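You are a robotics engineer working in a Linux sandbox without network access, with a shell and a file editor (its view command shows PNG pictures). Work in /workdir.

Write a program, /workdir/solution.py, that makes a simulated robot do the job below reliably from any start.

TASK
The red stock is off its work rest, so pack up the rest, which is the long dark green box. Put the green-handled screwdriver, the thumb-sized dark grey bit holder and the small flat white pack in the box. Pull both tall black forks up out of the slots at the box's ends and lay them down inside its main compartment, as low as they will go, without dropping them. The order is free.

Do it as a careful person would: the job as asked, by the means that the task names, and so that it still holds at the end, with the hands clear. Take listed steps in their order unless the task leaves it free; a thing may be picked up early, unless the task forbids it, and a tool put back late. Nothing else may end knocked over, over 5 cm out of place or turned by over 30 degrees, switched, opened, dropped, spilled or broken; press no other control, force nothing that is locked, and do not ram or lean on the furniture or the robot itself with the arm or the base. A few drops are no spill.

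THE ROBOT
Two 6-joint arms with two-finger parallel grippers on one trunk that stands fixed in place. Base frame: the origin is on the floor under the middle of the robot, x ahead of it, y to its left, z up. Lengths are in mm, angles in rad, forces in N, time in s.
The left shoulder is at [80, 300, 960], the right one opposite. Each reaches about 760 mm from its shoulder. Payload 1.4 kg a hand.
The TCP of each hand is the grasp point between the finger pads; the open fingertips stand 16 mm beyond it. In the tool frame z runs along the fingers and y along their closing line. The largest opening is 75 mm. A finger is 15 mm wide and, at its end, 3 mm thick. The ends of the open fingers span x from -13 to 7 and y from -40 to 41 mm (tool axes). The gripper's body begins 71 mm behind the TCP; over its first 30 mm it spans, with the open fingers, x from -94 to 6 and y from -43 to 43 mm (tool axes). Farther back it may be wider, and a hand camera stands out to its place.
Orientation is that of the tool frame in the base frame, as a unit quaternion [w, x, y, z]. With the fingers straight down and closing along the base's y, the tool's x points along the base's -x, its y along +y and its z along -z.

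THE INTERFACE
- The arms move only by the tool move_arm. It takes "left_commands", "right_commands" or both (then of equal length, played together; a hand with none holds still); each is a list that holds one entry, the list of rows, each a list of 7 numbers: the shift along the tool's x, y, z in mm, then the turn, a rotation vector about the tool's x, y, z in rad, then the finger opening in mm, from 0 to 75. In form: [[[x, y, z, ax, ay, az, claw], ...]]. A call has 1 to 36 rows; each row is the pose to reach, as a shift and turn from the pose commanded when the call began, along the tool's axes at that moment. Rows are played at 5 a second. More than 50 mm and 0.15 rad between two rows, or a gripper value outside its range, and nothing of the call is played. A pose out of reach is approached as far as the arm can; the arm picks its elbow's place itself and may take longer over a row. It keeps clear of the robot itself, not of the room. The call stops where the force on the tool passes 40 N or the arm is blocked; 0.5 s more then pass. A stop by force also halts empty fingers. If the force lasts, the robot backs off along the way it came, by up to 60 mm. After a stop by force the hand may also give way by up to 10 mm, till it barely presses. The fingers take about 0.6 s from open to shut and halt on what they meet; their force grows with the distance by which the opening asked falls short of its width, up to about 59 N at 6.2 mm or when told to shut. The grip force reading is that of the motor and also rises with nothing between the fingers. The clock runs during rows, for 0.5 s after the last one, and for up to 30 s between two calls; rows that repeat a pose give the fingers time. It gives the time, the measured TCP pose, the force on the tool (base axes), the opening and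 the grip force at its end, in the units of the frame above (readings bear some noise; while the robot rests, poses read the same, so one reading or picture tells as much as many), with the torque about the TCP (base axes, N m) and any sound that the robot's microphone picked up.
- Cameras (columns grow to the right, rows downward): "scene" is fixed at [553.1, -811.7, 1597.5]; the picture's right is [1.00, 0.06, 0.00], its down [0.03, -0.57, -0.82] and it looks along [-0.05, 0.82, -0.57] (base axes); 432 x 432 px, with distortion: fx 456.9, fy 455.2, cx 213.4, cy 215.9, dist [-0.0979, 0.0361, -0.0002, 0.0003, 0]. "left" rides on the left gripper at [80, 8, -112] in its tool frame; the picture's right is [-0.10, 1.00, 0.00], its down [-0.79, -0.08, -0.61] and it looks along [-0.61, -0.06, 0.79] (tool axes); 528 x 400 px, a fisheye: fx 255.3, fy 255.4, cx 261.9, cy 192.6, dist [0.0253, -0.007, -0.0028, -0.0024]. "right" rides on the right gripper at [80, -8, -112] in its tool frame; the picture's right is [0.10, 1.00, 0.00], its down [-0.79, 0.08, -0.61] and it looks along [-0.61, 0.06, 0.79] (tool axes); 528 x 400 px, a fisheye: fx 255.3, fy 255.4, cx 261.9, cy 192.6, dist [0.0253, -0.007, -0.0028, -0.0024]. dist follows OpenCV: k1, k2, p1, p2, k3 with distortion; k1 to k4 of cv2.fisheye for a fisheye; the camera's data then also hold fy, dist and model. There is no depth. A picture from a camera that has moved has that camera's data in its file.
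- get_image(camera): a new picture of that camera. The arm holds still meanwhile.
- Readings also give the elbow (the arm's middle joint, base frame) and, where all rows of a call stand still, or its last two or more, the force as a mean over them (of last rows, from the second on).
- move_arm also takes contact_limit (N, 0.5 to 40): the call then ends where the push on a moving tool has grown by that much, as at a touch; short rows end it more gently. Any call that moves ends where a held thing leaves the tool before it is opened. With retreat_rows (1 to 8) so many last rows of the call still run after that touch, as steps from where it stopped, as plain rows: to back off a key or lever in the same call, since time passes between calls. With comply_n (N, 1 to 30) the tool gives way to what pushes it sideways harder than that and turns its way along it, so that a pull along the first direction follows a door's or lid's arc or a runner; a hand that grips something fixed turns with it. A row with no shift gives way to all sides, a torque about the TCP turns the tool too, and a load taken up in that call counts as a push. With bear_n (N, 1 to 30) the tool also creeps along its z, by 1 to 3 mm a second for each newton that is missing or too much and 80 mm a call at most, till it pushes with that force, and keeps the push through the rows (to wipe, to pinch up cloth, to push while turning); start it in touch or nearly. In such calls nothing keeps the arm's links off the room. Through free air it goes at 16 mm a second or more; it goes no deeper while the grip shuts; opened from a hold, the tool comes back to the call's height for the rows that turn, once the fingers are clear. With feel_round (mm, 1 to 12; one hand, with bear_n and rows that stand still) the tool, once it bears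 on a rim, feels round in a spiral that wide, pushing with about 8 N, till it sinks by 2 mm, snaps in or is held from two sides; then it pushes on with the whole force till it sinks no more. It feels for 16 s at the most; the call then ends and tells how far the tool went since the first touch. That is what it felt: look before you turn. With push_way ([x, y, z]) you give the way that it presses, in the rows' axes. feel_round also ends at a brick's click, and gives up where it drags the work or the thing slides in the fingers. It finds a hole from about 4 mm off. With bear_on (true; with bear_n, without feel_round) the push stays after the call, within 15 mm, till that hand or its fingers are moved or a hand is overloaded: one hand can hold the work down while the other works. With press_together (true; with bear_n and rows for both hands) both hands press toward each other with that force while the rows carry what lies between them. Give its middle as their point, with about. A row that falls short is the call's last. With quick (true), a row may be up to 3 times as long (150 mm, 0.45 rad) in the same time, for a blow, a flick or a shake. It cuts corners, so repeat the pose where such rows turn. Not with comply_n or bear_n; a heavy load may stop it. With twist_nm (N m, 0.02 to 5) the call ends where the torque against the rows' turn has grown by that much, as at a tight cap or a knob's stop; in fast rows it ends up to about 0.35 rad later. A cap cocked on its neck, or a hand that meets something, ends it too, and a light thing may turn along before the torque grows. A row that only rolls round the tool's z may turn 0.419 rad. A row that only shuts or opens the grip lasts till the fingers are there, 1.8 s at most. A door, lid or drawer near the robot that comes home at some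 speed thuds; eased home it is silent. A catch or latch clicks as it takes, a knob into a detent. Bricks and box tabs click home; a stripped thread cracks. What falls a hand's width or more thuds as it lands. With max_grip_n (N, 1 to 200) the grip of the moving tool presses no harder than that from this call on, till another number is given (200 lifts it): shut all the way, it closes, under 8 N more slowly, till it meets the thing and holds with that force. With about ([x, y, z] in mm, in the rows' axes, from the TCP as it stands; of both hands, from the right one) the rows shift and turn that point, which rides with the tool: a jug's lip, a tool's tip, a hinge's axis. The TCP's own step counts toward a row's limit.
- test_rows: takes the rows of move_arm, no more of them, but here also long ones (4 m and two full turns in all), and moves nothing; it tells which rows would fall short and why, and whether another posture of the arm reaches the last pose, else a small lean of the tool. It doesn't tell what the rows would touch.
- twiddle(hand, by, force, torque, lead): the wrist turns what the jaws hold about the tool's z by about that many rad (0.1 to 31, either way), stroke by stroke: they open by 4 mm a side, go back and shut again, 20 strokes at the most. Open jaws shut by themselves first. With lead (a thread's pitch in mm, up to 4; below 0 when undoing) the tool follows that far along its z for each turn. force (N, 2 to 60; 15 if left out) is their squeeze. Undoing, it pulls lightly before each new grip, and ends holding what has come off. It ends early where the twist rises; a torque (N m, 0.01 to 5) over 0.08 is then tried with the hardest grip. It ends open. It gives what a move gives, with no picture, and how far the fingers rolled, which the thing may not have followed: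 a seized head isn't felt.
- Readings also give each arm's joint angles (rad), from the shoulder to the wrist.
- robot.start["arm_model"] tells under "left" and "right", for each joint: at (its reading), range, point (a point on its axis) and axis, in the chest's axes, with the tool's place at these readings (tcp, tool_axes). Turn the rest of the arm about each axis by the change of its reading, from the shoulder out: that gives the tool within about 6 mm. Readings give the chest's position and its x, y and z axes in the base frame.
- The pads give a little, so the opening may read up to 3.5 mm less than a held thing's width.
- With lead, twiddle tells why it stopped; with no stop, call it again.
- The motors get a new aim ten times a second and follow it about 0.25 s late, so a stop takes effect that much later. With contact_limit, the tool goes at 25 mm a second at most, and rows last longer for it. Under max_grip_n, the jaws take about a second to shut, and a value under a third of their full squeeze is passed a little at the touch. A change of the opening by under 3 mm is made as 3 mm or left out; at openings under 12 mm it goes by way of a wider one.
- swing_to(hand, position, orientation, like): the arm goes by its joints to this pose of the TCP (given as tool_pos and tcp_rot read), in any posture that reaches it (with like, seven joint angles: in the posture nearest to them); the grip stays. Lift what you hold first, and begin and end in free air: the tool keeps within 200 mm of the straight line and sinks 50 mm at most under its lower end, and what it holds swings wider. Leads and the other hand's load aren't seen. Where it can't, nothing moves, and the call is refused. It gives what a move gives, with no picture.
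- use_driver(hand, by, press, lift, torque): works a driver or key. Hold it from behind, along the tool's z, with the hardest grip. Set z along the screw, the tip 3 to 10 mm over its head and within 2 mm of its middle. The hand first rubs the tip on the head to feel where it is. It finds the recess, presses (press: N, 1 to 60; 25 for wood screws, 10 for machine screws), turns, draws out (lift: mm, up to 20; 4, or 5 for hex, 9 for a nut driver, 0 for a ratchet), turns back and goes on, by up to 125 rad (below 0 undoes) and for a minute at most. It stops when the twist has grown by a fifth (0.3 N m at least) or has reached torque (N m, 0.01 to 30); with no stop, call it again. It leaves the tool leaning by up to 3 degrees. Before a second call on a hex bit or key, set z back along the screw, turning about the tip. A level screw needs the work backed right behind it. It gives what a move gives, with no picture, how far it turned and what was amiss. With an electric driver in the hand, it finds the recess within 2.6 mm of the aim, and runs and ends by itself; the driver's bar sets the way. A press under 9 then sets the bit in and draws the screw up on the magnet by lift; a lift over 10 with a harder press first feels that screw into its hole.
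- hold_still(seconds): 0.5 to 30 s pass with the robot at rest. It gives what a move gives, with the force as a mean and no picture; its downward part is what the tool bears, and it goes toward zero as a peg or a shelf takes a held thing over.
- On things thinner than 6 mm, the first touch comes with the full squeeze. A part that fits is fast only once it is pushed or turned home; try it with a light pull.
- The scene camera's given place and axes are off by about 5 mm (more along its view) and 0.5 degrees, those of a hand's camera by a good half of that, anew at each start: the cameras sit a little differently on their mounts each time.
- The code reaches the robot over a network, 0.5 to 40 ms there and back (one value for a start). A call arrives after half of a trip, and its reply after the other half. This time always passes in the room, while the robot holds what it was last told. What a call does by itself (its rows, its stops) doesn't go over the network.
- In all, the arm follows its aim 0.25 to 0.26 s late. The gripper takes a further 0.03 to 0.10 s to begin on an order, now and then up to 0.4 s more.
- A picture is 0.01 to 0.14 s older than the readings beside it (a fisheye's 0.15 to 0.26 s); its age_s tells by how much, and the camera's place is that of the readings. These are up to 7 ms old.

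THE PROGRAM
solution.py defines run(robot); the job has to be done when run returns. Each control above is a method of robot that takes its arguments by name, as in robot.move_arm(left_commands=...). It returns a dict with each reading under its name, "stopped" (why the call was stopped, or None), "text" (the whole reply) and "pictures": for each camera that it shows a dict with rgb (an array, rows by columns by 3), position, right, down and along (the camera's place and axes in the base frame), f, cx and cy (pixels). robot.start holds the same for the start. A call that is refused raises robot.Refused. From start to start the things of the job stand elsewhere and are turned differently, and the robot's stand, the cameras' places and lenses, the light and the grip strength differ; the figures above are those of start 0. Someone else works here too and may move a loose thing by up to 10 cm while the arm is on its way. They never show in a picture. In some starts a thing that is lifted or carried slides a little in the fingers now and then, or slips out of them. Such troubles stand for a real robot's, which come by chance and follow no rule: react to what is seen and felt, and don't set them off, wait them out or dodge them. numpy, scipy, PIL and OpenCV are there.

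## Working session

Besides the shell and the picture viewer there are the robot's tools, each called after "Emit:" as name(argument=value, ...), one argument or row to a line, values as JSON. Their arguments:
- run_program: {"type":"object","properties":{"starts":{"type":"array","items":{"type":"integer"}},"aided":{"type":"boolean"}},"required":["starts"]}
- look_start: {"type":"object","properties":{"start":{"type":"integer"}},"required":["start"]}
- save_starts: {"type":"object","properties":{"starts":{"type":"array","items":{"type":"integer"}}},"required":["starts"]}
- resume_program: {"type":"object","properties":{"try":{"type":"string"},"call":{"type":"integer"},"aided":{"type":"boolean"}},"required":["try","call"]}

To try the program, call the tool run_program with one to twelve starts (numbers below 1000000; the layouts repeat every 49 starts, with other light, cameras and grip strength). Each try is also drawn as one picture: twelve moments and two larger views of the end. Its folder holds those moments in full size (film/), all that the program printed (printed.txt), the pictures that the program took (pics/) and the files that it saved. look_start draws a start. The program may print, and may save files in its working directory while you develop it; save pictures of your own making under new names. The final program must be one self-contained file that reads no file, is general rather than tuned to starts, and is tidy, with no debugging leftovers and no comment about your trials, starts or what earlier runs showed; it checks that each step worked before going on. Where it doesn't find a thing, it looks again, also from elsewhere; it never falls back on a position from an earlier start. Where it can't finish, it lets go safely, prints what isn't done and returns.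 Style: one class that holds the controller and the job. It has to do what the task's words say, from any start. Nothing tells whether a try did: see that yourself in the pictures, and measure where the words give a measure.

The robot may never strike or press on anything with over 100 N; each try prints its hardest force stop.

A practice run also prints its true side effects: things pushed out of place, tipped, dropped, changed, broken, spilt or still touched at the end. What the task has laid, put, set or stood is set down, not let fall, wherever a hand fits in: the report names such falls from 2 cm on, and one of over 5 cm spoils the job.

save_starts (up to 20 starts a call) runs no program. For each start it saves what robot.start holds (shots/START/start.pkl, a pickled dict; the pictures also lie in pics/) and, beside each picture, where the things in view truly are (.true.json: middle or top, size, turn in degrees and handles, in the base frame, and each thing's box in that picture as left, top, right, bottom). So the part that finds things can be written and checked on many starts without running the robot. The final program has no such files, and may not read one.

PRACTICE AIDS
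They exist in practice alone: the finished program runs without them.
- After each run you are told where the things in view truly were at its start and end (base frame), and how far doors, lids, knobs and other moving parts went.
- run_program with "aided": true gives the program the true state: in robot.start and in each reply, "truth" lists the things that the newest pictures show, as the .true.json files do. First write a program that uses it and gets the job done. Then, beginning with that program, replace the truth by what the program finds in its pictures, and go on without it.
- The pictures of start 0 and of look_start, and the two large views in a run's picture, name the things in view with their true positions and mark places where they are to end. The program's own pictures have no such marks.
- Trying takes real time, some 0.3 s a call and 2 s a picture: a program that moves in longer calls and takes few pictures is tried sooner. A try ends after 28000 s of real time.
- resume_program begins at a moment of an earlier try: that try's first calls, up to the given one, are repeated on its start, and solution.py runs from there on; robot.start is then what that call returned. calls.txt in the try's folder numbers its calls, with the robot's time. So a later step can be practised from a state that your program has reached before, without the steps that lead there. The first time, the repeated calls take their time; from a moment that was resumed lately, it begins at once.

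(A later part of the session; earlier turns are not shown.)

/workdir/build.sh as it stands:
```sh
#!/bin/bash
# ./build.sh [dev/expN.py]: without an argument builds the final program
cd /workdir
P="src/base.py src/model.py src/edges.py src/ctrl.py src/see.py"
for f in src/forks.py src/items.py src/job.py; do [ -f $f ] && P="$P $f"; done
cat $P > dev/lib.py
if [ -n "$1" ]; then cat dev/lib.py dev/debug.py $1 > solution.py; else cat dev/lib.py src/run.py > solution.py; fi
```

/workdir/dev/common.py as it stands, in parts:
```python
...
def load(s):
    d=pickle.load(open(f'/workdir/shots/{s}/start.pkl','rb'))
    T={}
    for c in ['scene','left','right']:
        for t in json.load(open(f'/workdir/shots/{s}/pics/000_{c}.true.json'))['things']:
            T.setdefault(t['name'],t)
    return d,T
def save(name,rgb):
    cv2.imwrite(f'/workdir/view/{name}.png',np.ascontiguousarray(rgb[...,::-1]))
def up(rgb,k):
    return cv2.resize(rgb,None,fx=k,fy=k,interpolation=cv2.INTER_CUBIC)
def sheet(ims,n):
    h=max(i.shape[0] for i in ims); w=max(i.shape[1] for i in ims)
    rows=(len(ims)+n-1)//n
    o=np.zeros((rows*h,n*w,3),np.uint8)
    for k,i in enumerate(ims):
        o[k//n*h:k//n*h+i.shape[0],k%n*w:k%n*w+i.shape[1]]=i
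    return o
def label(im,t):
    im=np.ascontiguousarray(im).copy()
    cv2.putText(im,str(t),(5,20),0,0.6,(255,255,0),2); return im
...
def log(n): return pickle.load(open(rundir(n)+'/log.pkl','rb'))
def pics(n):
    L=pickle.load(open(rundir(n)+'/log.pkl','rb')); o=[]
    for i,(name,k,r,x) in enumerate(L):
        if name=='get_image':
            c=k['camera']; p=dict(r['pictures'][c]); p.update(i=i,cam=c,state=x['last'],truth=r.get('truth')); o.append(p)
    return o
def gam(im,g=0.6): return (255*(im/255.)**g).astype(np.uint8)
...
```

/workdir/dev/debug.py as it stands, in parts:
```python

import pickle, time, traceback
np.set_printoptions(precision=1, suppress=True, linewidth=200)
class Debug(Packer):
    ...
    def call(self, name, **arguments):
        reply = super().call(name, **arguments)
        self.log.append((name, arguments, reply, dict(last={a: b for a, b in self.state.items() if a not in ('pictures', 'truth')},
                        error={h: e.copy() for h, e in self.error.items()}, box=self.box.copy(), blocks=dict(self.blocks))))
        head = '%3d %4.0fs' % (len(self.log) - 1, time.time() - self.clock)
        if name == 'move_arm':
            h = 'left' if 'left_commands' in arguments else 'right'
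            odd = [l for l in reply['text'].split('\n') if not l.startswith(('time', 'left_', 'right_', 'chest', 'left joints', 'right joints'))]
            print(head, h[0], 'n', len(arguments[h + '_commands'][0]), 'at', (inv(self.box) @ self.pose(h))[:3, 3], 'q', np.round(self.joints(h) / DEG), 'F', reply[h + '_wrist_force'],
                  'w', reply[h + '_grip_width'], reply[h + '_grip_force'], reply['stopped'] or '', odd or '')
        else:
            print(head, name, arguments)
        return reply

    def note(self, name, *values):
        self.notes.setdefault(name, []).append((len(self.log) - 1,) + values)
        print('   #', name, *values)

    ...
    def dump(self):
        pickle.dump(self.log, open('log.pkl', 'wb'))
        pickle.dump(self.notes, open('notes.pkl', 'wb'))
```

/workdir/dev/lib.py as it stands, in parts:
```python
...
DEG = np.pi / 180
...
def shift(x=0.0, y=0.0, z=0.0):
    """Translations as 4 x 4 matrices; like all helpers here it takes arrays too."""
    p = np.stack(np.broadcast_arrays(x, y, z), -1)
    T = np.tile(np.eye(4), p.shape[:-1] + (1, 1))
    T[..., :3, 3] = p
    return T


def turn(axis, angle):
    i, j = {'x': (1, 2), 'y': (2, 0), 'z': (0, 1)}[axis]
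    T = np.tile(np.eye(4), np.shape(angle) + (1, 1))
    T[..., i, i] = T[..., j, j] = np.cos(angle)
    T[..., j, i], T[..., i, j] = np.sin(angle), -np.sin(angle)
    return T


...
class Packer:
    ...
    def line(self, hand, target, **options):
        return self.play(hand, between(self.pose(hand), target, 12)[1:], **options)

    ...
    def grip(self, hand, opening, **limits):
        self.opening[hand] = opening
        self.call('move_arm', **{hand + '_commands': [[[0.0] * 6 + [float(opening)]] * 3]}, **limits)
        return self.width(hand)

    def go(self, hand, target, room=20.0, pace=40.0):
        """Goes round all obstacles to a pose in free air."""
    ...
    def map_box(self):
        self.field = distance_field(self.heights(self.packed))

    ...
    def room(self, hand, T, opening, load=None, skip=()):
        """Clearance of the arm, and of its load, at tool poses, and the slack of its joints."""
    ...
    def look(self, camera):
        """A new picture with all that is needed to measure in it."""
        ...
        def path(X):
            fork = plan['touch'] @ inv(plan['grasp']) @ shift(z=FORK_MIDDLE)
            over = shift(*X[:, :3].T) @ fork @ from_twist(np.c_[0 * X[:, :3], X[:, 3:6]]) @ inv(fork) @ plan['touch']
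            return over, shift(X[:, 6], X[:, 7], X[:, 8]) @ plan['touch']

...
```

```bash
cd /workdir/dev; cat > t17.py <<'E'
from common import *
P=pics(10)
sel=[p for p in P if p['i'] in (72,73,77,78,81,82,87,91)]
ims=[]
for p in sel:
    im=gam(p['rgb'],0.6)
    if p['cam']=='scene': im=up(im[130:330,150:414],2)
    ims.append(label(im,f"{p['i']} {p['cam']}"))
save('a',sheet(ims,2))
for p in sel:
    print(p['i'],[(t['name'],t.get('centre') or t.get('top'),t.get('turn')) for t in (p['truth'] or [])])
E
python t17.py
```

```text
72 [('green hex driver', [421.0, 286.0, 911.0], None), ('green range box', [680.0, 110.0, 957.0], None), ('grey bit holder', [479.0, -9.0, 926.0], None), ('white patch pack', [493.0, -143.0, 925.0], None), ('narrow rest fork', [678.0, -150.0, 1065.0], None), ('wide rest fork', [690.0, -9.0, 972.0], None), ('white degreaser can', [694.0, 115.0, 938.0], None), ('oil spray button', [676.0, 146.0, 943.0], None), ('degreaser cap', [740.0, 138.0, 938.0], None), ('gun oil spray can', [680.0, 226.0, 943.0], None), ('flat black jag case', [755.0, 242.0, 923.0], None), ('narrow yellow duster', [1008.0, -83.0, 925.0], None), ('black brush case', [1030.0, -100.0, 917.0], None), ('steel parts tray', [700.0, -370.0, 909.0], None), ('crumpled foil wad', [1050.0, 100.0, 928.0], None)]
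73 [('green hex driver', [421.0, 286.0, 911.0], None), ('green range box', [680.0, 110.0, 957.0], None), ('grey bit holder', [479.0, -9.0, 926.0], None), ('white patch pack', [493.0, -143.0, 925.0], None), ('narrow rest fork', [678.0, -150.0, 1065.0], None), ('wide rest fork', [690.0, -9.0, 972.0], None), ('white degreaser can', [694.0, 115.0, 938.0], None), ('oil spray button', [676.0, 146.0, 943.0], None), ('degreaser cap', [740.0, 138.0, 938.0], None), ('gun oil spray can', [680.0, 226.0, 943.0], None), ('flat black jag case', [755.0, 242.0, 923.0], None), ('narrow yellow duster', [1008.0, -83.0, 925.0], None), ('black brush case', [1030.0, -100.0, 917.0], None), ('steel parts tray', [700.0, -370.0, 909.0], None), ('crumpled foil wad', [1050.0, 100.0, 928.0], None)]
77 [('green hex driver', [421.0, 286.0, 911.0], None), ('green range box', [680.0, 110.0, 957.0], None), ('grey bit holder', [479.0, -9.0, 926.0], None), ('white patch pack', [493.0, -143.0, 925.0], None), ('narrow rest fork', [678.0, -150.0, 1065.0], None), ('wide rest fork', [696.0, -8.0, 951.0], None), ('white degreaser can', [694.0, 115.0, 938.0], None), ('oil spray button', [676.0, 146.0, 943.0], None), ('degreaser cap', [741.0, 138.0, 938.0], None), ('gun oil spray can', [680.0, 226.0, 943.0], None), ('flat black jag case', [755.0, 242.0, 923.0], None), ('narrow yellow duster', [1008.0, -83.0, 925.0], None), ('crumpled foil wad', [1050.0, 100.0, 928.0], None), ('black brush case', [1030.0, -100.0, 917.0], None), ('steel parts tray', [700.0, -370.0, 909.0], None)]
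78 [('green hex driver', [421.0, 286.0, 911.0], None), ('green range box', [680.0, 110.0, 957.0], None), ('grey bit holder', [479.0, -9.0, 926.0], None), ('white patch pack', [493.0, -143.0, 925.0], None), ('narrow rest fork', [678.0, -150.0, 1065.0], None), ('wide rest fork', [696.0, -8.0, 951.0], None), ('white degreaser can', [694.0, 115.0, 938.0], None), ('oil spray button', [676.0, 146.0, 943.0], None), ('degreaser cap', [741.0, 138.0, 938.0], None), ('gun oil spray can', [680.0, 226.0, 943.0], None), ('flat black jag case', [755.0, 242.0, 923.0], None), ('narrow yellow duster', [1008.0, -83.0, 925.0], None), ('crumpled foil wad', [1050.0, 100.0, 928.0], None), ('black brush case', [1030.0, -100.0, 917.0], None), ('steel parts tray', [700.0, -370.0, 909.0], None)]
81 [('green hex driver', [421.0, 286.0, 911.0], None), ('green range box', [680.0, 110.0, 957.0], None), ('grey bit holder', [479.0, -9.0, 926.0], None), ('white patch pack', [493.0, -143.0, 925.0], None), ('narrow rest fork', [678.0, -150.0, 1065.0], None), ('wide rest fork', [695.0, -8.0, 951.0], None), ('white degreaser can', [694.0, 115.0, 938.0], None), ('oil spray button', [676.0, 146.0, 943.0], None), ('degreaser cap', [741.0, 138.0, 938.0], None), ('gun oil spray can', [680.0, 226.0, 943.0], None), ('flat black jag case', [755.0, 242.0, 923.0], None), ('narrow yellow duster', [1008.0, -83.0, 925.0], None), ('crumpled foil wad', [1050.0, 100.0, 928.0], None), ('black brush case', [1030.0, -100.0, 917.0], None)]
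82 [('green hex driver', [421.0, 286.0, 911.0], None), ('green range box', [680.0, 110.0, 957.0], None), ('grey bit holder', [479.0, -9.0, 926.0], None), ('white patch pack', [493.0, -143.0, 925.0], None), ('narrow rest fork', [678.0, -150.0, 1065.0], None), ('wide rest fork', [695.0, -8.0, 951.0], None), ('white degreaser can', [694.0, 115.0, 938.0], None), ('oil spray button', [676.0, 146.0, 943.0], None), ('degreaser cap', [741.0, 138.0, 938.0], None), ('gun oil spray can', [680.0, 226.0, 943.0], None), ('flat black jag case', [755.0, 242.0, 923.0], None), ('narrow yellow duster', [1008.0, -83.0, 925.0], None), ('crumpled foil wad', [1050.0, 100.0, 928.0], None), ('black brush case', [1030.0, -100.0, 917.0], None)]
87 [('green hex driver', [421.0, 286.0, 911.0], None), ('green range box', [680.0, 110.0, 957.0], None), ('grey bit holder', [479.0, -9.0, 926.0], None), ('white patch pack', [493.0, -143.0, 925.0], None), ('narrow rest fork', [678.0, -150.0, 1065.0], None), ('wide rest fork', [695.0, -8.0, 951.0], None), ('white degreaser can', [694.0, 115.0, 938.0], None), ('oil spray button', [676.0, 146.0, 943.0], None), ('degreaser cap', [741.0, 138.0, 938.0], None), ('gun oil spray can', [680.0, 226.0, 943.0], None), ('flat black jag case', [755.0, 242.0, 923.0], None)]
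91 [('green hex driver', [421.0, 286.0, 911.0], None), ('green range box', [680.0, 110.0, 957.0], None), ('grey bit holder', [479.0, -9.0, 926.0], None), ('white patch pack', [493.0, -143.0, 925.0], None), ('narrow rest fork', [678.0, -150.0, 1065.0], None), ('wide rest fork', [695.0, -8.0, 951.0], None), ('steel parts tray', [700.0, -370.0, 909.0], None), ('white degreaser can', [694.0, 115.0, 938.0], None), ('oil spray button', [676.0, 146.0, 943.0], None), ('degreaser cap', [741.0, 138.0, 938.0], None), ('yellow rag', [490.0, 565.0, 946.0], None), ('hex key', [850.0, -400.0, 902.0], None), ('gun oil spray can', [680.0, 226.0, 943.0], None), ('narrow yellow duster', [1008.0, -83.0, 925.0], None), ('flat black jag case', [755.0, 242.0, 923.0], None)]
```

View /workdir/view/a.png

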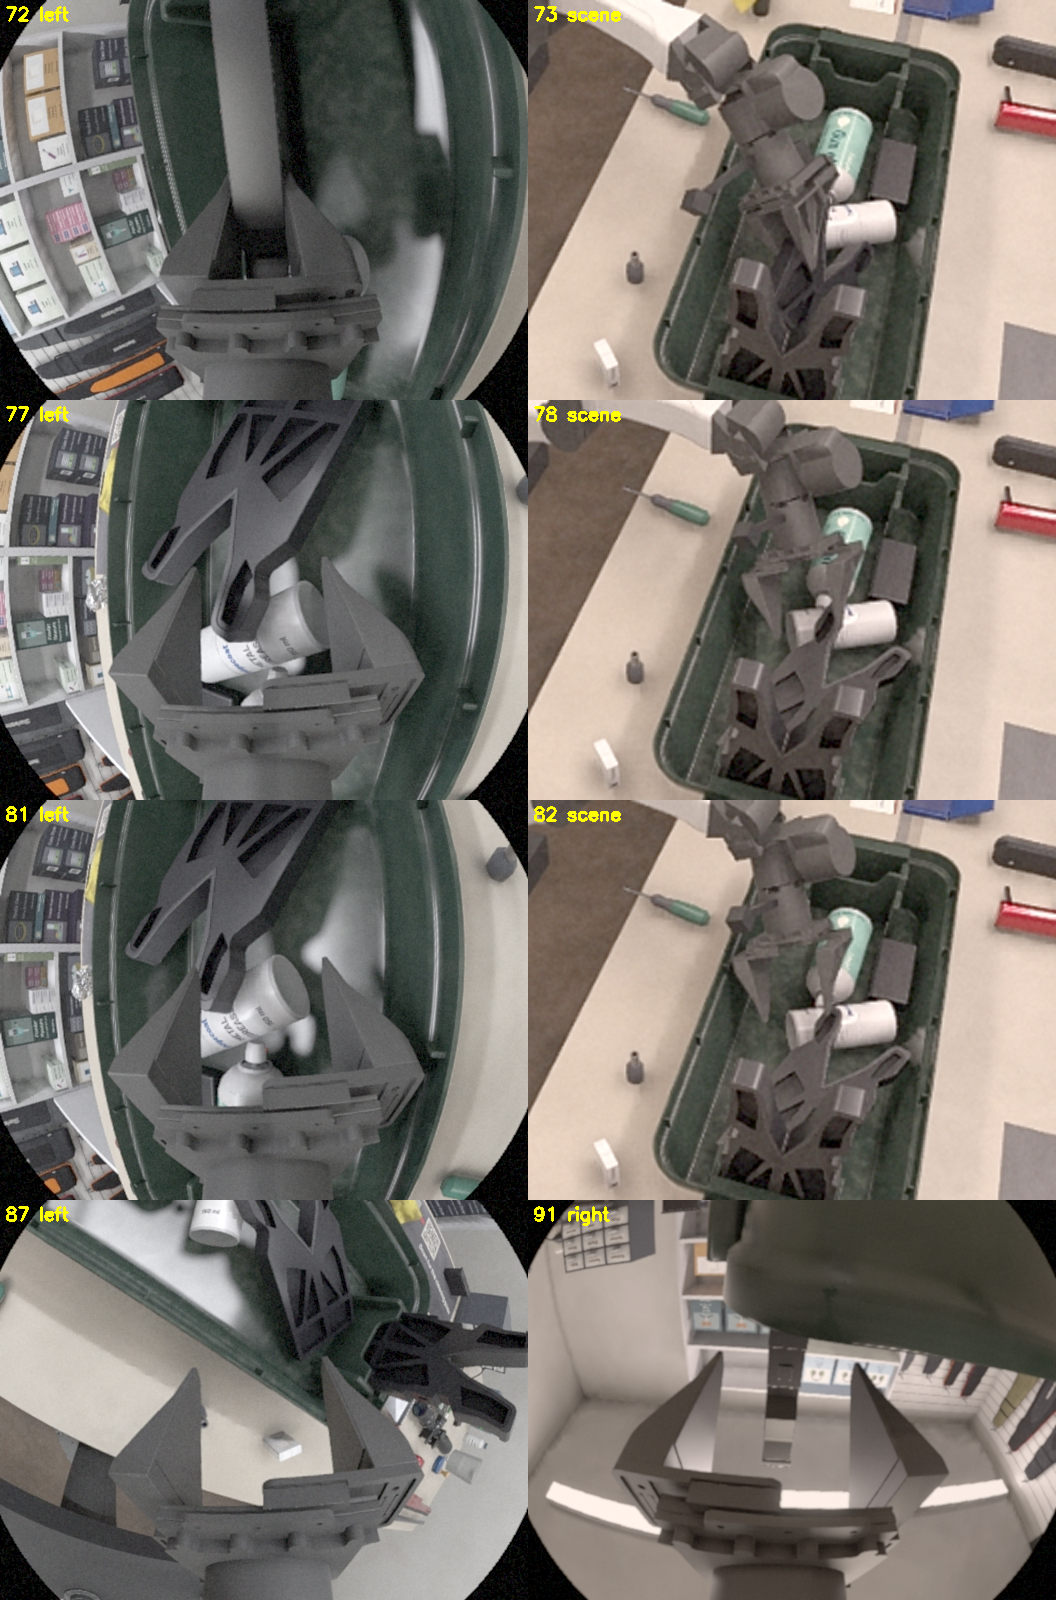

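View /workdir/runs/010_start14/film.png

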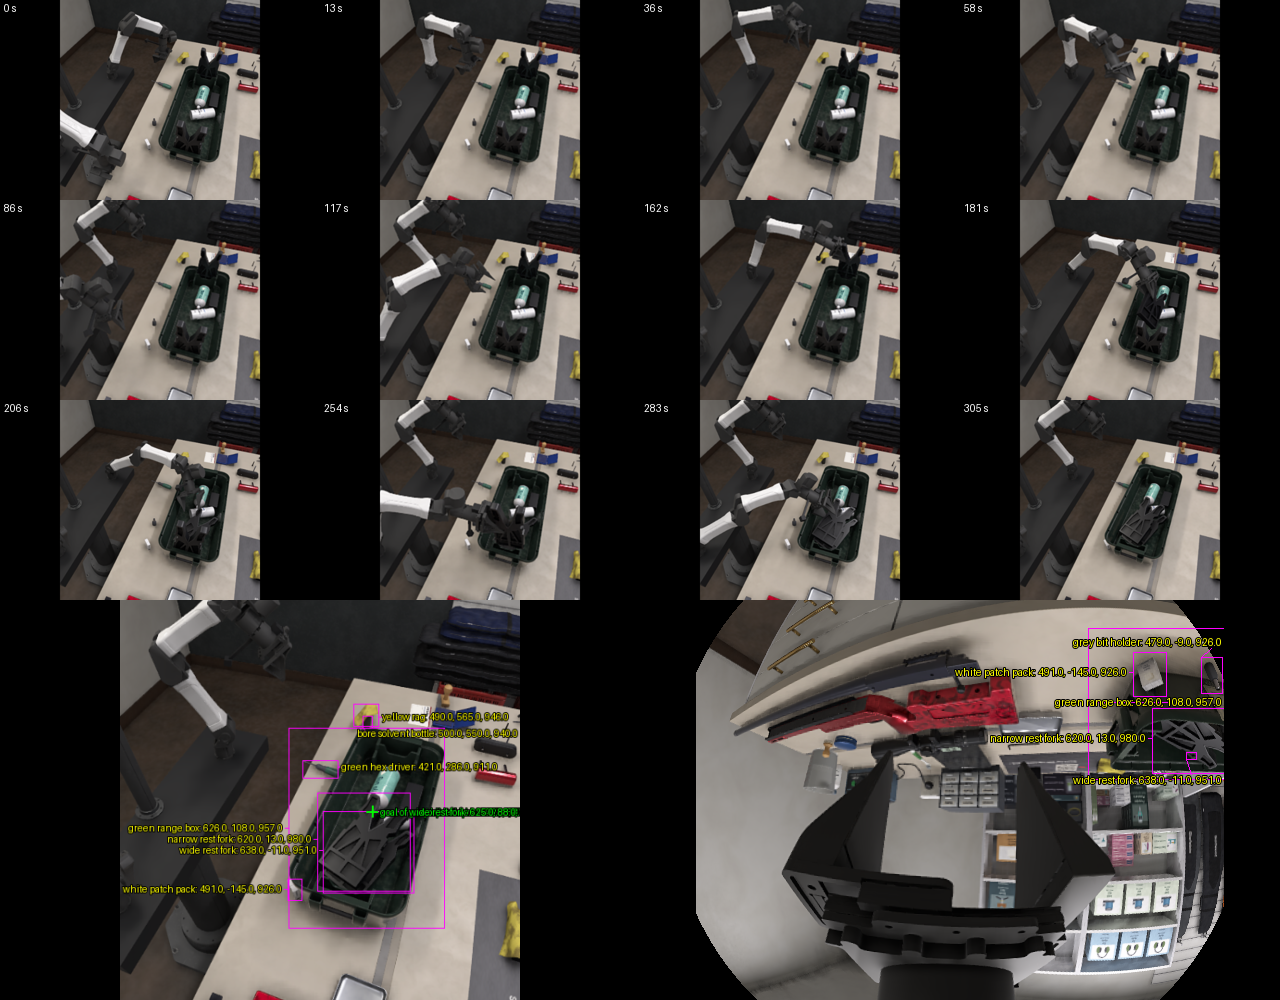

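```bash
cd /workdir; ls start0 start0/pics; cat start0/pics/000_scene.json | head -50; python - <<'E'
import json
d=json.load(open('/workdir/shots/14/pics/000_scene.true.json'))
print(d.keys())
for t in d['things']: 
    if any(k in t['name'] for k in ('fork','box','can','jag','cap','button','driver','bit','pack')): print(t)
for k in d:
    if k!='things': print(k,d[k])
E
python - <<'E'
import cv2
im=cv2.imread('/workdir/start0/pics/000_scene.png'); print(im.shape)
cv2.imwrite('/workdir/view/a.png',cv2.resize(im,None,fx=2.5,fy=2.5,interpolation=cv2.INTER_CUBIC) if im.shape[0]<600 else im)
E
```

```text
start0:
pics

start0/pics:
000_left.json
000_left.png
000_right.json
000_right.png
000_scene.json
000_scene.png
{"position": [553.1, -811.7, 1597.5], "right": [0.9984, 0.0559, 0.0], "down": [0.0317, -0.5657, -0.824], "along": [-0.0461, 0.8227, -0.5666], "f": 456.9, "cx": 213.4, "cy": 215.9, "fy": 455.2, "dist": [-0.0979, 0.0361, -0.0002, 0.0003, 0], "model": "radial", "age_s": 0.065}dict_keys(['time_s', 'things'])
{'name': 'green hex driver', 'centre': [421.0, 286.0, 911.0], 'size': [25.0, 25.0, 142.0], 'yaw': -90.0, 'tilt': 92, 'foot_top_z': [894.0, 928.0], 'box': [197, 173, 241, 193]}
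{'name': 'green range box', 'centre': [680.0, 110.0, 957.0], 'size': [619.0, 266.0, 115.0], 'yaw': -90.0, 'tilt': 0, 'foot_top_z': [900.0, 1015.0], 'box': [213, 141, 366, 362]}
{'name': 'grey bit holder', 'centre': [479.0, -9.0, 926.0], 'size': [22.0, 22.0, 52.0], 'yaw': 80.0, 'tilt': 0, 'foot_top_z': [900.0, 952.0], 'box': [199, 255, 208, 272]}
{'name': 'white patch pack', 'centre': [493.0, -143.0, 925.0], 'size': [14.0, 36.0, 50.0], 'yaw': 45.0, 'tilt': 0, 'foot_top_z': [900.0, 950.0], 'box': [182, 300, 196, 324]}
{'name': 'narrow rest fork', 'centre': [678.0, -150.0, 1065.0], 'size': [25.0, 112.0, 231.0], 'yaw': -90.0, 'tilt': 0, 'foot_top_z': [950.0, 1181.0], 'box': [245, 258, 320, 334]}
{'name': 'wide rest fork', 'centre': [678.0, 363.0, 1059.0], 'size': [25.0, 112.0, 218.0], 'yaw': -90.0, 'tilt': 0, 'foot_top_z': [950.0, 1168.0], 'box': [295, 103, 352, 172]}
time_s 0.0
(432, 432, 3)
```

View /workdir/view/a.png

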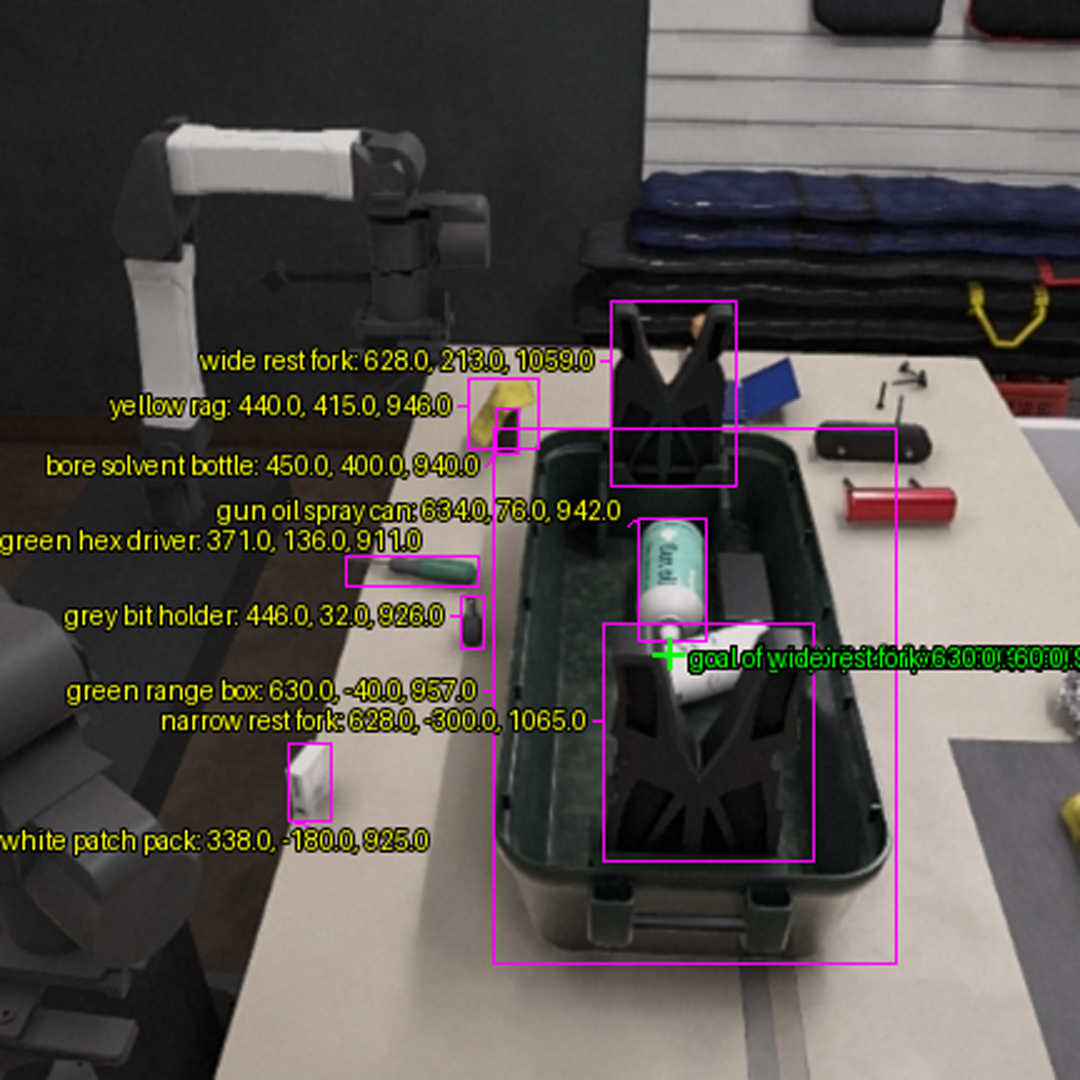

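```bash
cd /workdir; sed -n 1,12p runs/010_start14/calls.txt; sed -n 48,58p runs/010_start14/calls.txt; sed -n 44,56p runs/010_start14/printed.txt | cut -c1-330; python - <<'E'
import sys; sys.path.insert(0,'dev')
from common import *
L=log(10)
print(L[51][2]['text'])
print(L[66][2]['text'])
E
```

```text
1 0.1 s get_image
2 4.7 s move_arm
3 6.6 s move_arm
4 9.1 s move_arm
5 13.1 s move_arm
6 14.3 s hold_still
7 14.4 s get_image
8 18.4 s move_arm
9 19.6 s hold_still
10 19.6 s get_image
11 24.6 s move_arm
12 25.9 s hold_still
48 117.1 s get_image
49 124.5 s move_arm
50 124.5 s get_image
51 152.2 s move_arm
52 153.4 s hold_still
53 153.5 s get_image
54 155.7 s move_arm
55 156.6 s move_arm
56 158.1 s move_arm
57 159.3 s hold_still
58 159.4 s get_image
 43  110s r n 31 at [-171.3  -19.8  167.9] q [  55.   51.   35.   63.  132. -112.] F [-2.8, -4.8, -1.9] w 75.0 0.0  
 44  111s hold_still {'seconds': 0.7}
 45  112s get_image {'camera': 'right'}
 46  116s r n 10 at [-160.8  -16.6  206.2] q [ 47.  37.  46.  48.  99. -89.] F [3.8, 5.9, 2.4] w 75.0 0.1  
 47  116s hold_still {'seconds': 0.7}
 48  117s get_image {'camera': 'right'}
 49  125s r n 29 at [-413.3 -494.1  259.5] q [-26. -26.  86.  79.  88.  -1.] F [1.3, 0.7, 3.1] w 75.0 0.0  
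 50  126s get_image {'camera': 'scene'}
   # cal 0.4699315808426359 [674.9 101.8 900.   -0.    0.   -0. ] {'left': array([ 1.5, -0.3,  1.4,  0.2,  0.4, -6.8,  1.2,  0.1, -4.4]), 'right': array([-0.8,  0.1,  1.2,  2.9,  0.5, -0.8,  0.6,  2.5,  2.1]), 'scene': array([ 0. ,  0. ,  0. ,  0. ,  0. ,  0. , -1.4,  0.1,  3. ])}
   # cans {'degreaser': (array([24.8,  1.6, 38. ]), np.float64(-153.71272409156657)), 'oil can': (array([ -0. , 112.5,  42.9]), np.float64(-93.06366750080578))}
   # plan [123.5  39.4  19.2  45.   20.2 170.3 -12.7  18.2   2.3] -21.475592208591536
 51  165s l n 14 at [-98.  252.  194.6] q [-9.  9. 96.  5. 81. -3.] F [0.4, 0.7, 2.5] w 75.0 0.0  
 52  165s hold_still {'seconds': 0.7}
time: 152.2
left_tool_pos: [583.9, 363.6, 1103.3]
left_tcp_rot: [0.586, -0.05, 0.808, -0.034]
left_wrist_force: [0.4, 0.7, 2.5]
left_moment: [-0.03, 0.09, 0.0]
left_grip_width: 75.0
left_grip_force: 0.0
left_joint angles: [-0.178, 0.162, 0.0, 1.651, 0.077, 1.405, 0.065]
left_elbow: [122.1, 311.2, 1220.1]
right_tool_pos: [266.3, -389.4, 1171.5]
right_tcp_rot: [0.375, 0.196, 0.904, -0.063]
right_wrist_force: [0.9, 0.1, 2.1]
right_moment: [-0.06, 0.01, 0.03]
right_grip_width: 75.0
right_grip_force: 0.0
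right_joint angles: [-0.442, -0.449, 0.0, 1.492, 1.318, 1.529, 0.003]
right_elbow: [-25.0, -260.0, 1198.0]
left joints allow a turn about the tool's z of: [2.094, -1.92]
chest position: [-0.1, 0.0, 960.1]
chest axes: [[1.0, 0.0, 0.0], [0.0, 1.0, 0.0], [0.0, 0.0, 1.0]]
time: 185.1
left_tool_pos: [653.5, 10.5, 1049.6]
left_tcp_rot: [0.117, -0.602, 0.682, -0.397]
left_wrist_force: [-8.0, 3.8, -4.0]
left_moment: [0.01, -0.02, -0.09]
left_grip_width: 24.6
left_grip_force: 59.8
left_joint angles: [0.351, 0.972, 0.0, 0.494, 0.834, 1.412, 1.868]
left_elbow: [284.0, 218.1, 1108.9]
right_tool_pos: [266.0, -389.4, 1171.0]
right_tcp_rot: [0.375, 0.197, 0.904, -0.063]
right_wrist_force: [1.1, 0.3, 0.0]
right_moment: [-0.04, -0.02, 0.02]
right_grip_width: 75.0
right_grip_force: 0.1
right_joint angles: [-0.442, -0.45, 0.0, 1.494, 1.318, 1.527, 0.003]
right_elbow: [-25.9, -259.0, 1197.9]
left joints allow a turn about the tool's z of: [0.0, -0.175]
chest position: [-0.1, 0.0, 960.1]
chest axes: [[1.0, 0.0, 0.0], [0.0, 1.0, 0.0], [0.0, 0.0, 1.0]]
```

```bash
cd /workdir
python - <<'E'
import re
s=open('/workdir/dev/debug.py').read()
s=s.replace("error={h: e.copy() for h, e in self.error.items()}, box=self.box.copy(), blocks=dict(self.blocks))))",
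"error={h: e.copy() for h, e in self.error.items()}, box=self.box.copy(), blocks=dict(self.blocks), own=self.own())))")
s=s.replace("    def note(self","""    def own(self):
        return copy.deepcopy({k: v for k, v in self.__dict__.items() if k not in ('robot', 'state', 'log', 'clock', 'notes', 'field')})

    def restore(self, folder, call):
        import glob
        x = pickle.load(open(glob.glob(f'/workdir/runs/{folder}/log.pkl')[0], 'rb'))
        self.log = x[:call + 1]
        x = x[min(call + 1, len(x) - 1)][3]
        self.__dict__.update(x.get('own') or {k: x[k] for k in ('error', 'box', 'blocks')})
        self.map_box()

    def where(self, *names):
        truth = next(r['truth'] for _, _, r, _ in self.log[::-1] if r.get('truth'))
        box = np.array(self.truth('range box')['centre']) * [1, 1, 0] + [0, 0, 900]
        for t in truth:
            if any(n in t['name'] for n in names):
                print('   = %-20s' % t['name'], np.array(t['centre']) - (box if 'box' not in t['name'] else 0), {k: t[k] for k in ('yaw', 'tilt', 'foot_top_z', 'now') if k in t})

    def note(self""")
s=s.replace("import pickle, time, traceback","import copy, pickle, time, traceback")
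open('/workdir/dev/debug.py','w').write(s)
E
cat > dev/exp3.py <<'E'


def run(robot):
    p = Debug(robot)
    try:
        p.restore('010_*', 50)
        hand = 'left'
        names = ('degreaser', 'oil', 'jag', 'range box')
        can = p.packed = {'degreaser': shift(24.8, 1.6, 38) @ turn('z', 26 * DEG) @ turn('y', np.pi / 2), 'oil can': shift(0, 112.5, 42.9) @ turn('z', -93 * DEG) @ turn('y', np.pi / 2)}
        p.map_box()
        n = np.array([-np.sin(26 * DEG), np.cos(26 * DEG), 0])
        def at(d, z=34):
            return p.box @ shift(*(np.array([14, -4, z]) + n * d)) @ turn('z', -15 * DEG) @ turn('y', np.pi / 2 + 50 * DEG) @ shift(3, 0, -10)
        print(p.room(hand, np.array([at(-50), at(0), at(-50, 120)]), 0))
        p.grip(hand, 0)
        p.go(hand, at(-55, 120))
        p.line(hand, at(-50), pace=8)
        p.look('scene'); p.where(*names)
        for d in (-30, -20, -10, 0):
            p.line(hand, at(d), pace=3)
            p.look('scene'); p.where(*names)
        p.line(hand, at(-25), pace=5)
        p.line(hand, at(-35, 120), pace=10)
        p.look('scene'); p.where(*names)
    except Exception:
        traceback.print_exc()
    p.dump()
E
./build.sh dev/exp3.py
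```

```text
(no output)
```

Emit:
resume_program(
  try="010_start14",
  call=50,
  aided=true,
)

```text
start 14: the program ran to its end; ended at 180 s after 16 calls; force stops 0; side effects: range box is still touched; picture: runs/011_start14/film.png
truly, at the start (base frame, mm): green hex driver middle [421.0, 286.0, 911.0], turned -90.0 degrees; green range box middle [680.0, 110.0, 957.0], turned -90.0 degrees; grey bit holder middle [479.0, -9.0, 926.0], turned 80.0 degrees; white patch pack middle [493.0, -143.0, 925.0], turned 45.0 degrees; narrow rest fork middle [678.0, -150.0, 1065.0], turned -90.0 degrees; wide rest fork middle [678.0, 363.0, 1059.0], turned -90.0 degrees; yellow rag middle [490.0, 565.0, 946.0], its own corners [[479.0, 496.0, 933.0], [476.0, 615.0, 902.0], [509.0, 614.0, 901.0], [538.0, 538.0, 972.0]], 42% lying open; bore solvent bottle middle [500.0, 550.0, 940.0], turned -90.0 degrees; top tool unit drawer middle [612.0, 515.0, 779.0], slid to 0.0 (shut 0.0, open 475.0); job card middle [672.0, 680.0, 900.0], its own corners [[631.0, 741.0, 900.0], [637.0, 615.0, 900.0], [713.0, 619.0, 900.0], [707.0, 745.0, 900.0]], 100% lying open; right counter cupboard door middle [414.0, -382.0, 511.0], turned to 0.0 degrees (shut 0.0, open 108.0); steel parts tray middle [700.0, -370.0, 909.0], turned -94.0 degrees; second tool unit drawer middle [612.0, 515.0, 635.0], slid to 0.0 (shut 0.0, open 475.0)
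truly, at the end (base frame, mm): green hex driver middle [421.0, 286.0, 911.0], turned -90.0 degrees; green range box middle [658.0, 121.0, 957.0], turned -95.0 degrees; grey bit holder middle [479.0, -9.0, 926.0], turned 80.0 degrees; white patch pack middle [493.0, -143.0, 925.0], turned 45.0 degrees; narrow rest fork middle [635.0, -137.0, 1065.0], turned -95.0 degrees; wide rest fork middle [677.0, 374.0, 1059.0], turned -95.0 degrees; oil spray button middle [663.0, 157.0, 943.0], slid to -0.0 (shut 0.0, open 3.0); white degreaser can middle [677.0, 118.0, 938.0], turned -69.0 degrees; gun oil spray can middle [674.0, 236.0, 943.0], turned -8.0 degrees; degreaser cap middle [725.0, 136.0, 938.0], turned -68.0 degrees; flat black jag case middle [746.0, 246.0, 923.0], turned -95.0 degrees; top tool unit drawer middle [612.0, 515.0, 779.0], slid to 0.0 (shut 0.0, open 475.0); bore solvent bottle middle [500.0, 550.0, 940.0], turned -90.0 degrees; yellow rag middle [490.0, 565.0, 946.0], its own corners [[479.0, 496.0, 933.0], [476.0, 615.0, 902.0], [509.0, 614.0, 901.0], [538.0, 538.0, 972.0]], 42% lying open
truly, parts that move: top tool unit drawer slides from 0 (shut) to 475 (open) mm: 0 at the start, 0 to 0 on the way, 0 at the end; right counter cupboard door turns from 0 (shut) to 108 (open) degrees: 0 at the start, 0 to 0 on the way, 0 at the end; second tool unit drawer slides from 0 (shut) to 475 (open) mm: 0 at the start, 0 to 0 on the way, 0 at the end; oil spray button slides from 0 (shut) to 3 (open) mm: -0 at the start, -0 to -0 on the way, -0 at the end
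'tilt': 0, 'foot_top_z': [912.0, 934.0]}
   = crumpled foil wad    [360. -12.  28.] {'yaw': -90.0, 'tilt': 0, 'foot_top_z': [900.0, 956.0]}
 60   45s l n 30 at [-44.5   2.4  21.6] q [19. 53. 48. 39. 91.  2.] F [-4.7, -5.1, 7.5] w 0.0 41.9  
 61   45s get_image {'camera': 'scene'}
   = green range box      [694. 113. 957.] {'yaw': -90.0, 'tilt': 0, 'foot_top_z': [900.0, 1015.0]}
   = oil spray button     [ 0. 36. 43.] {'now': -0.0}
   = white degreaser can  [19. -2. 38.] {'yaw': -64.0, 'tilt': 90, 'foot_top_z': [902.0, 973.0]}
   = degreaser cap        [65. 21. 38.] {'yaw': -64.0, 'tilt': 90, 'foot_top_z': [902.0, 974.0]}
   = gun oil spray can    [  4. 116.  43.] {'yaw': -3.0, 'tilt': 90, 'foot_top_z': [908.0, 977.0]}
   = flat black jag case  [ 76. 132.  23.] {'yaw': -90.0, 'tilt': 0, 'foot_top_z': [912.0, 934.0]}
   = crumpled foil wad    [356. -13.  28.] {'yaw': -90.0, 'tilt': 0, 'foot_top_z': [900.0, 956.0]}
 62   51s l n 26 at [-41.   11.9  22. ] q [18. 54. 44. 42. 91.  1.] F [2.5, -6.6, 10.8] w 0.0 42.7  
 63   51s get_image {'camera': 'scene'}
   = green range box      [696. 115. 957.] {'yaw': -90.0, 'tilt': 0, 'foot_top_z': [900.0, 1015.0]}
   = oil spray button     [ 0. 36. 43.] {'now': -0.0}
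   = white degreaser can  [19. -2. 38.] {'yaw': -64.0, 'tilt': 90, 'foot_top_z': [902.0, 973.0]}
   = degreaser cap        [65. 21. 38.] {'yaw': -64.0, 'tilt': 90, 'foot_top_z': [902.0, 974.0]}
   = gun oil spray can    [  4. 116.  43.] {'yaw': -3.0, 'tilt': 90, 'foot_top_z': [908.0, 977.0]}
   = flat black jag case  [ 77. 132.  23.] {'yaw': -90.0, 'tilt': 0, 'foot_top_z': [912.0, 934.0]}
   = crumpled foil wad    [354. -15.  28.] {'yaw': -90.0, 'tilt': 0, 'foot_top_z': [900.0, 956.0]}
 64   55s l n 21 at [-41.9  10.8  21.9] q [19. 51. 51. 37. 93.  2.] F [2.7, -2.3, 12.0] w 0.0 41.5  
 65   59s l n 20 at [-90.   24.   24.9] q [20. 42. 64. 38. 96.  4.] F [10.5, -3.0, 4.8] w 0.0 41.8  
 66   60s get_image {'camera': 'scene'}
   = green range box      [658. 121. 957.] {'yaw': -95.0, 'tilt': 0, 'foot_top_z': [900.0, 1015.0]}
   = oil spray button     [ 5. 36. 43.] {'now': -0.0}
   = white degreaser can  [19. -3. 38.] {'yaw': -69.0, 'tilt': 90, 'foot_top_z': [902.0, 973.0]}
   = gun oil spray can    [ 16. 115.  43.] {'yaw': -8.0, 'tilt': 90, 'foot_top_z': [910.0, 975.0]}
   = degreaser cap        [67. 15. 38.] {'yaw': -68.0, 'tilt': 90, 'foot_top_z': [902.0, 974.0]}
   = flat black jag case  [ 88. 125.  23.] {'yaw': -95.0, 'tilt': 0, 'foot_top_z': [912.0, 934.0]}
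```

```bash
cd /workdir; grep -v '^   =' runs/011_start14/printed.txt | cut -c1-250
```

```text
(array([-37.9, -25.2,   7.5]), array([-56.7, -43.4, -67.4]))
 51    5s l n 3 at [-426.9  276.3  257.6] q [-24. -27.  87.  78.  90.   0.] F [-0.9, 0.7, -2.5] w 0.0 42.0  
 52   17s l n 27 at [-85.5   5.   74.6] q [21. 36. 66. 34. 95.  5.] F [1.1, 2.4, 2.3] w 0.0 41.4  
 53   21s l n 24 at [-60.2 -26.9  24.3] q [23. 47. 59. 31. 93.  5.] F [7.3, -2.1, 8.4] w 0.0 42.2  
 54   22s get_image {'camera': 'scene'}
 55   25s l n 20 at [-49.6 -25.4  24.3] q [22. 58. 36. 47. 92.  4.] F [-6.3, 0.0, 7.9] w 0.0 41.8  
 56   31s l n 19 at [-52.6 -23.1  23.9] q [22. 50. 54. 34. 92.  4.] F [4.8, -4.7, 9.1] w 0.0 42.0  
 57   32s get_image {'camera': 'scene'}
 58   38s l n 34 at [-48.9  -7.8  20.7] q [20. 51. 51. 37. 91.  3.] F [3.9, -6.8, 10.3] w 0.0 42.1  
 59   39s get_image {'camera': 'scene'}
 60   45s l n 30 at [-44.5   2.4  21.6] q [19. 53. 48. 39. 91.  2.] F [-4.7, -5.1, 7.5] w 0.0 41.9  
 61   45s get_image {'camera': 'scene'}
 62   51s l n 26 at [-41.   11.9  22. ] q [18. 54. 44. 42. 91.  1.] F [2.5, -6.6, 10.8] w 0.0 42.7  
 63   51s get_image {'camera': 'scene'}
 64   55s l n 21 at [-41.9  10.8  21.9] q [19. 51. 51. 37. 93.  2.] F [2.7, -2.3, 12.0] w 0.0 41.5  
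 65   59s l n 20 at [-90.   24.   24.9] q [20. 42. 64. 38. 96.  4.] F [10.5, -3.0, 4.8] w 0.0 41.8  
 66   60s get_image {'camera': 'scene'}
```

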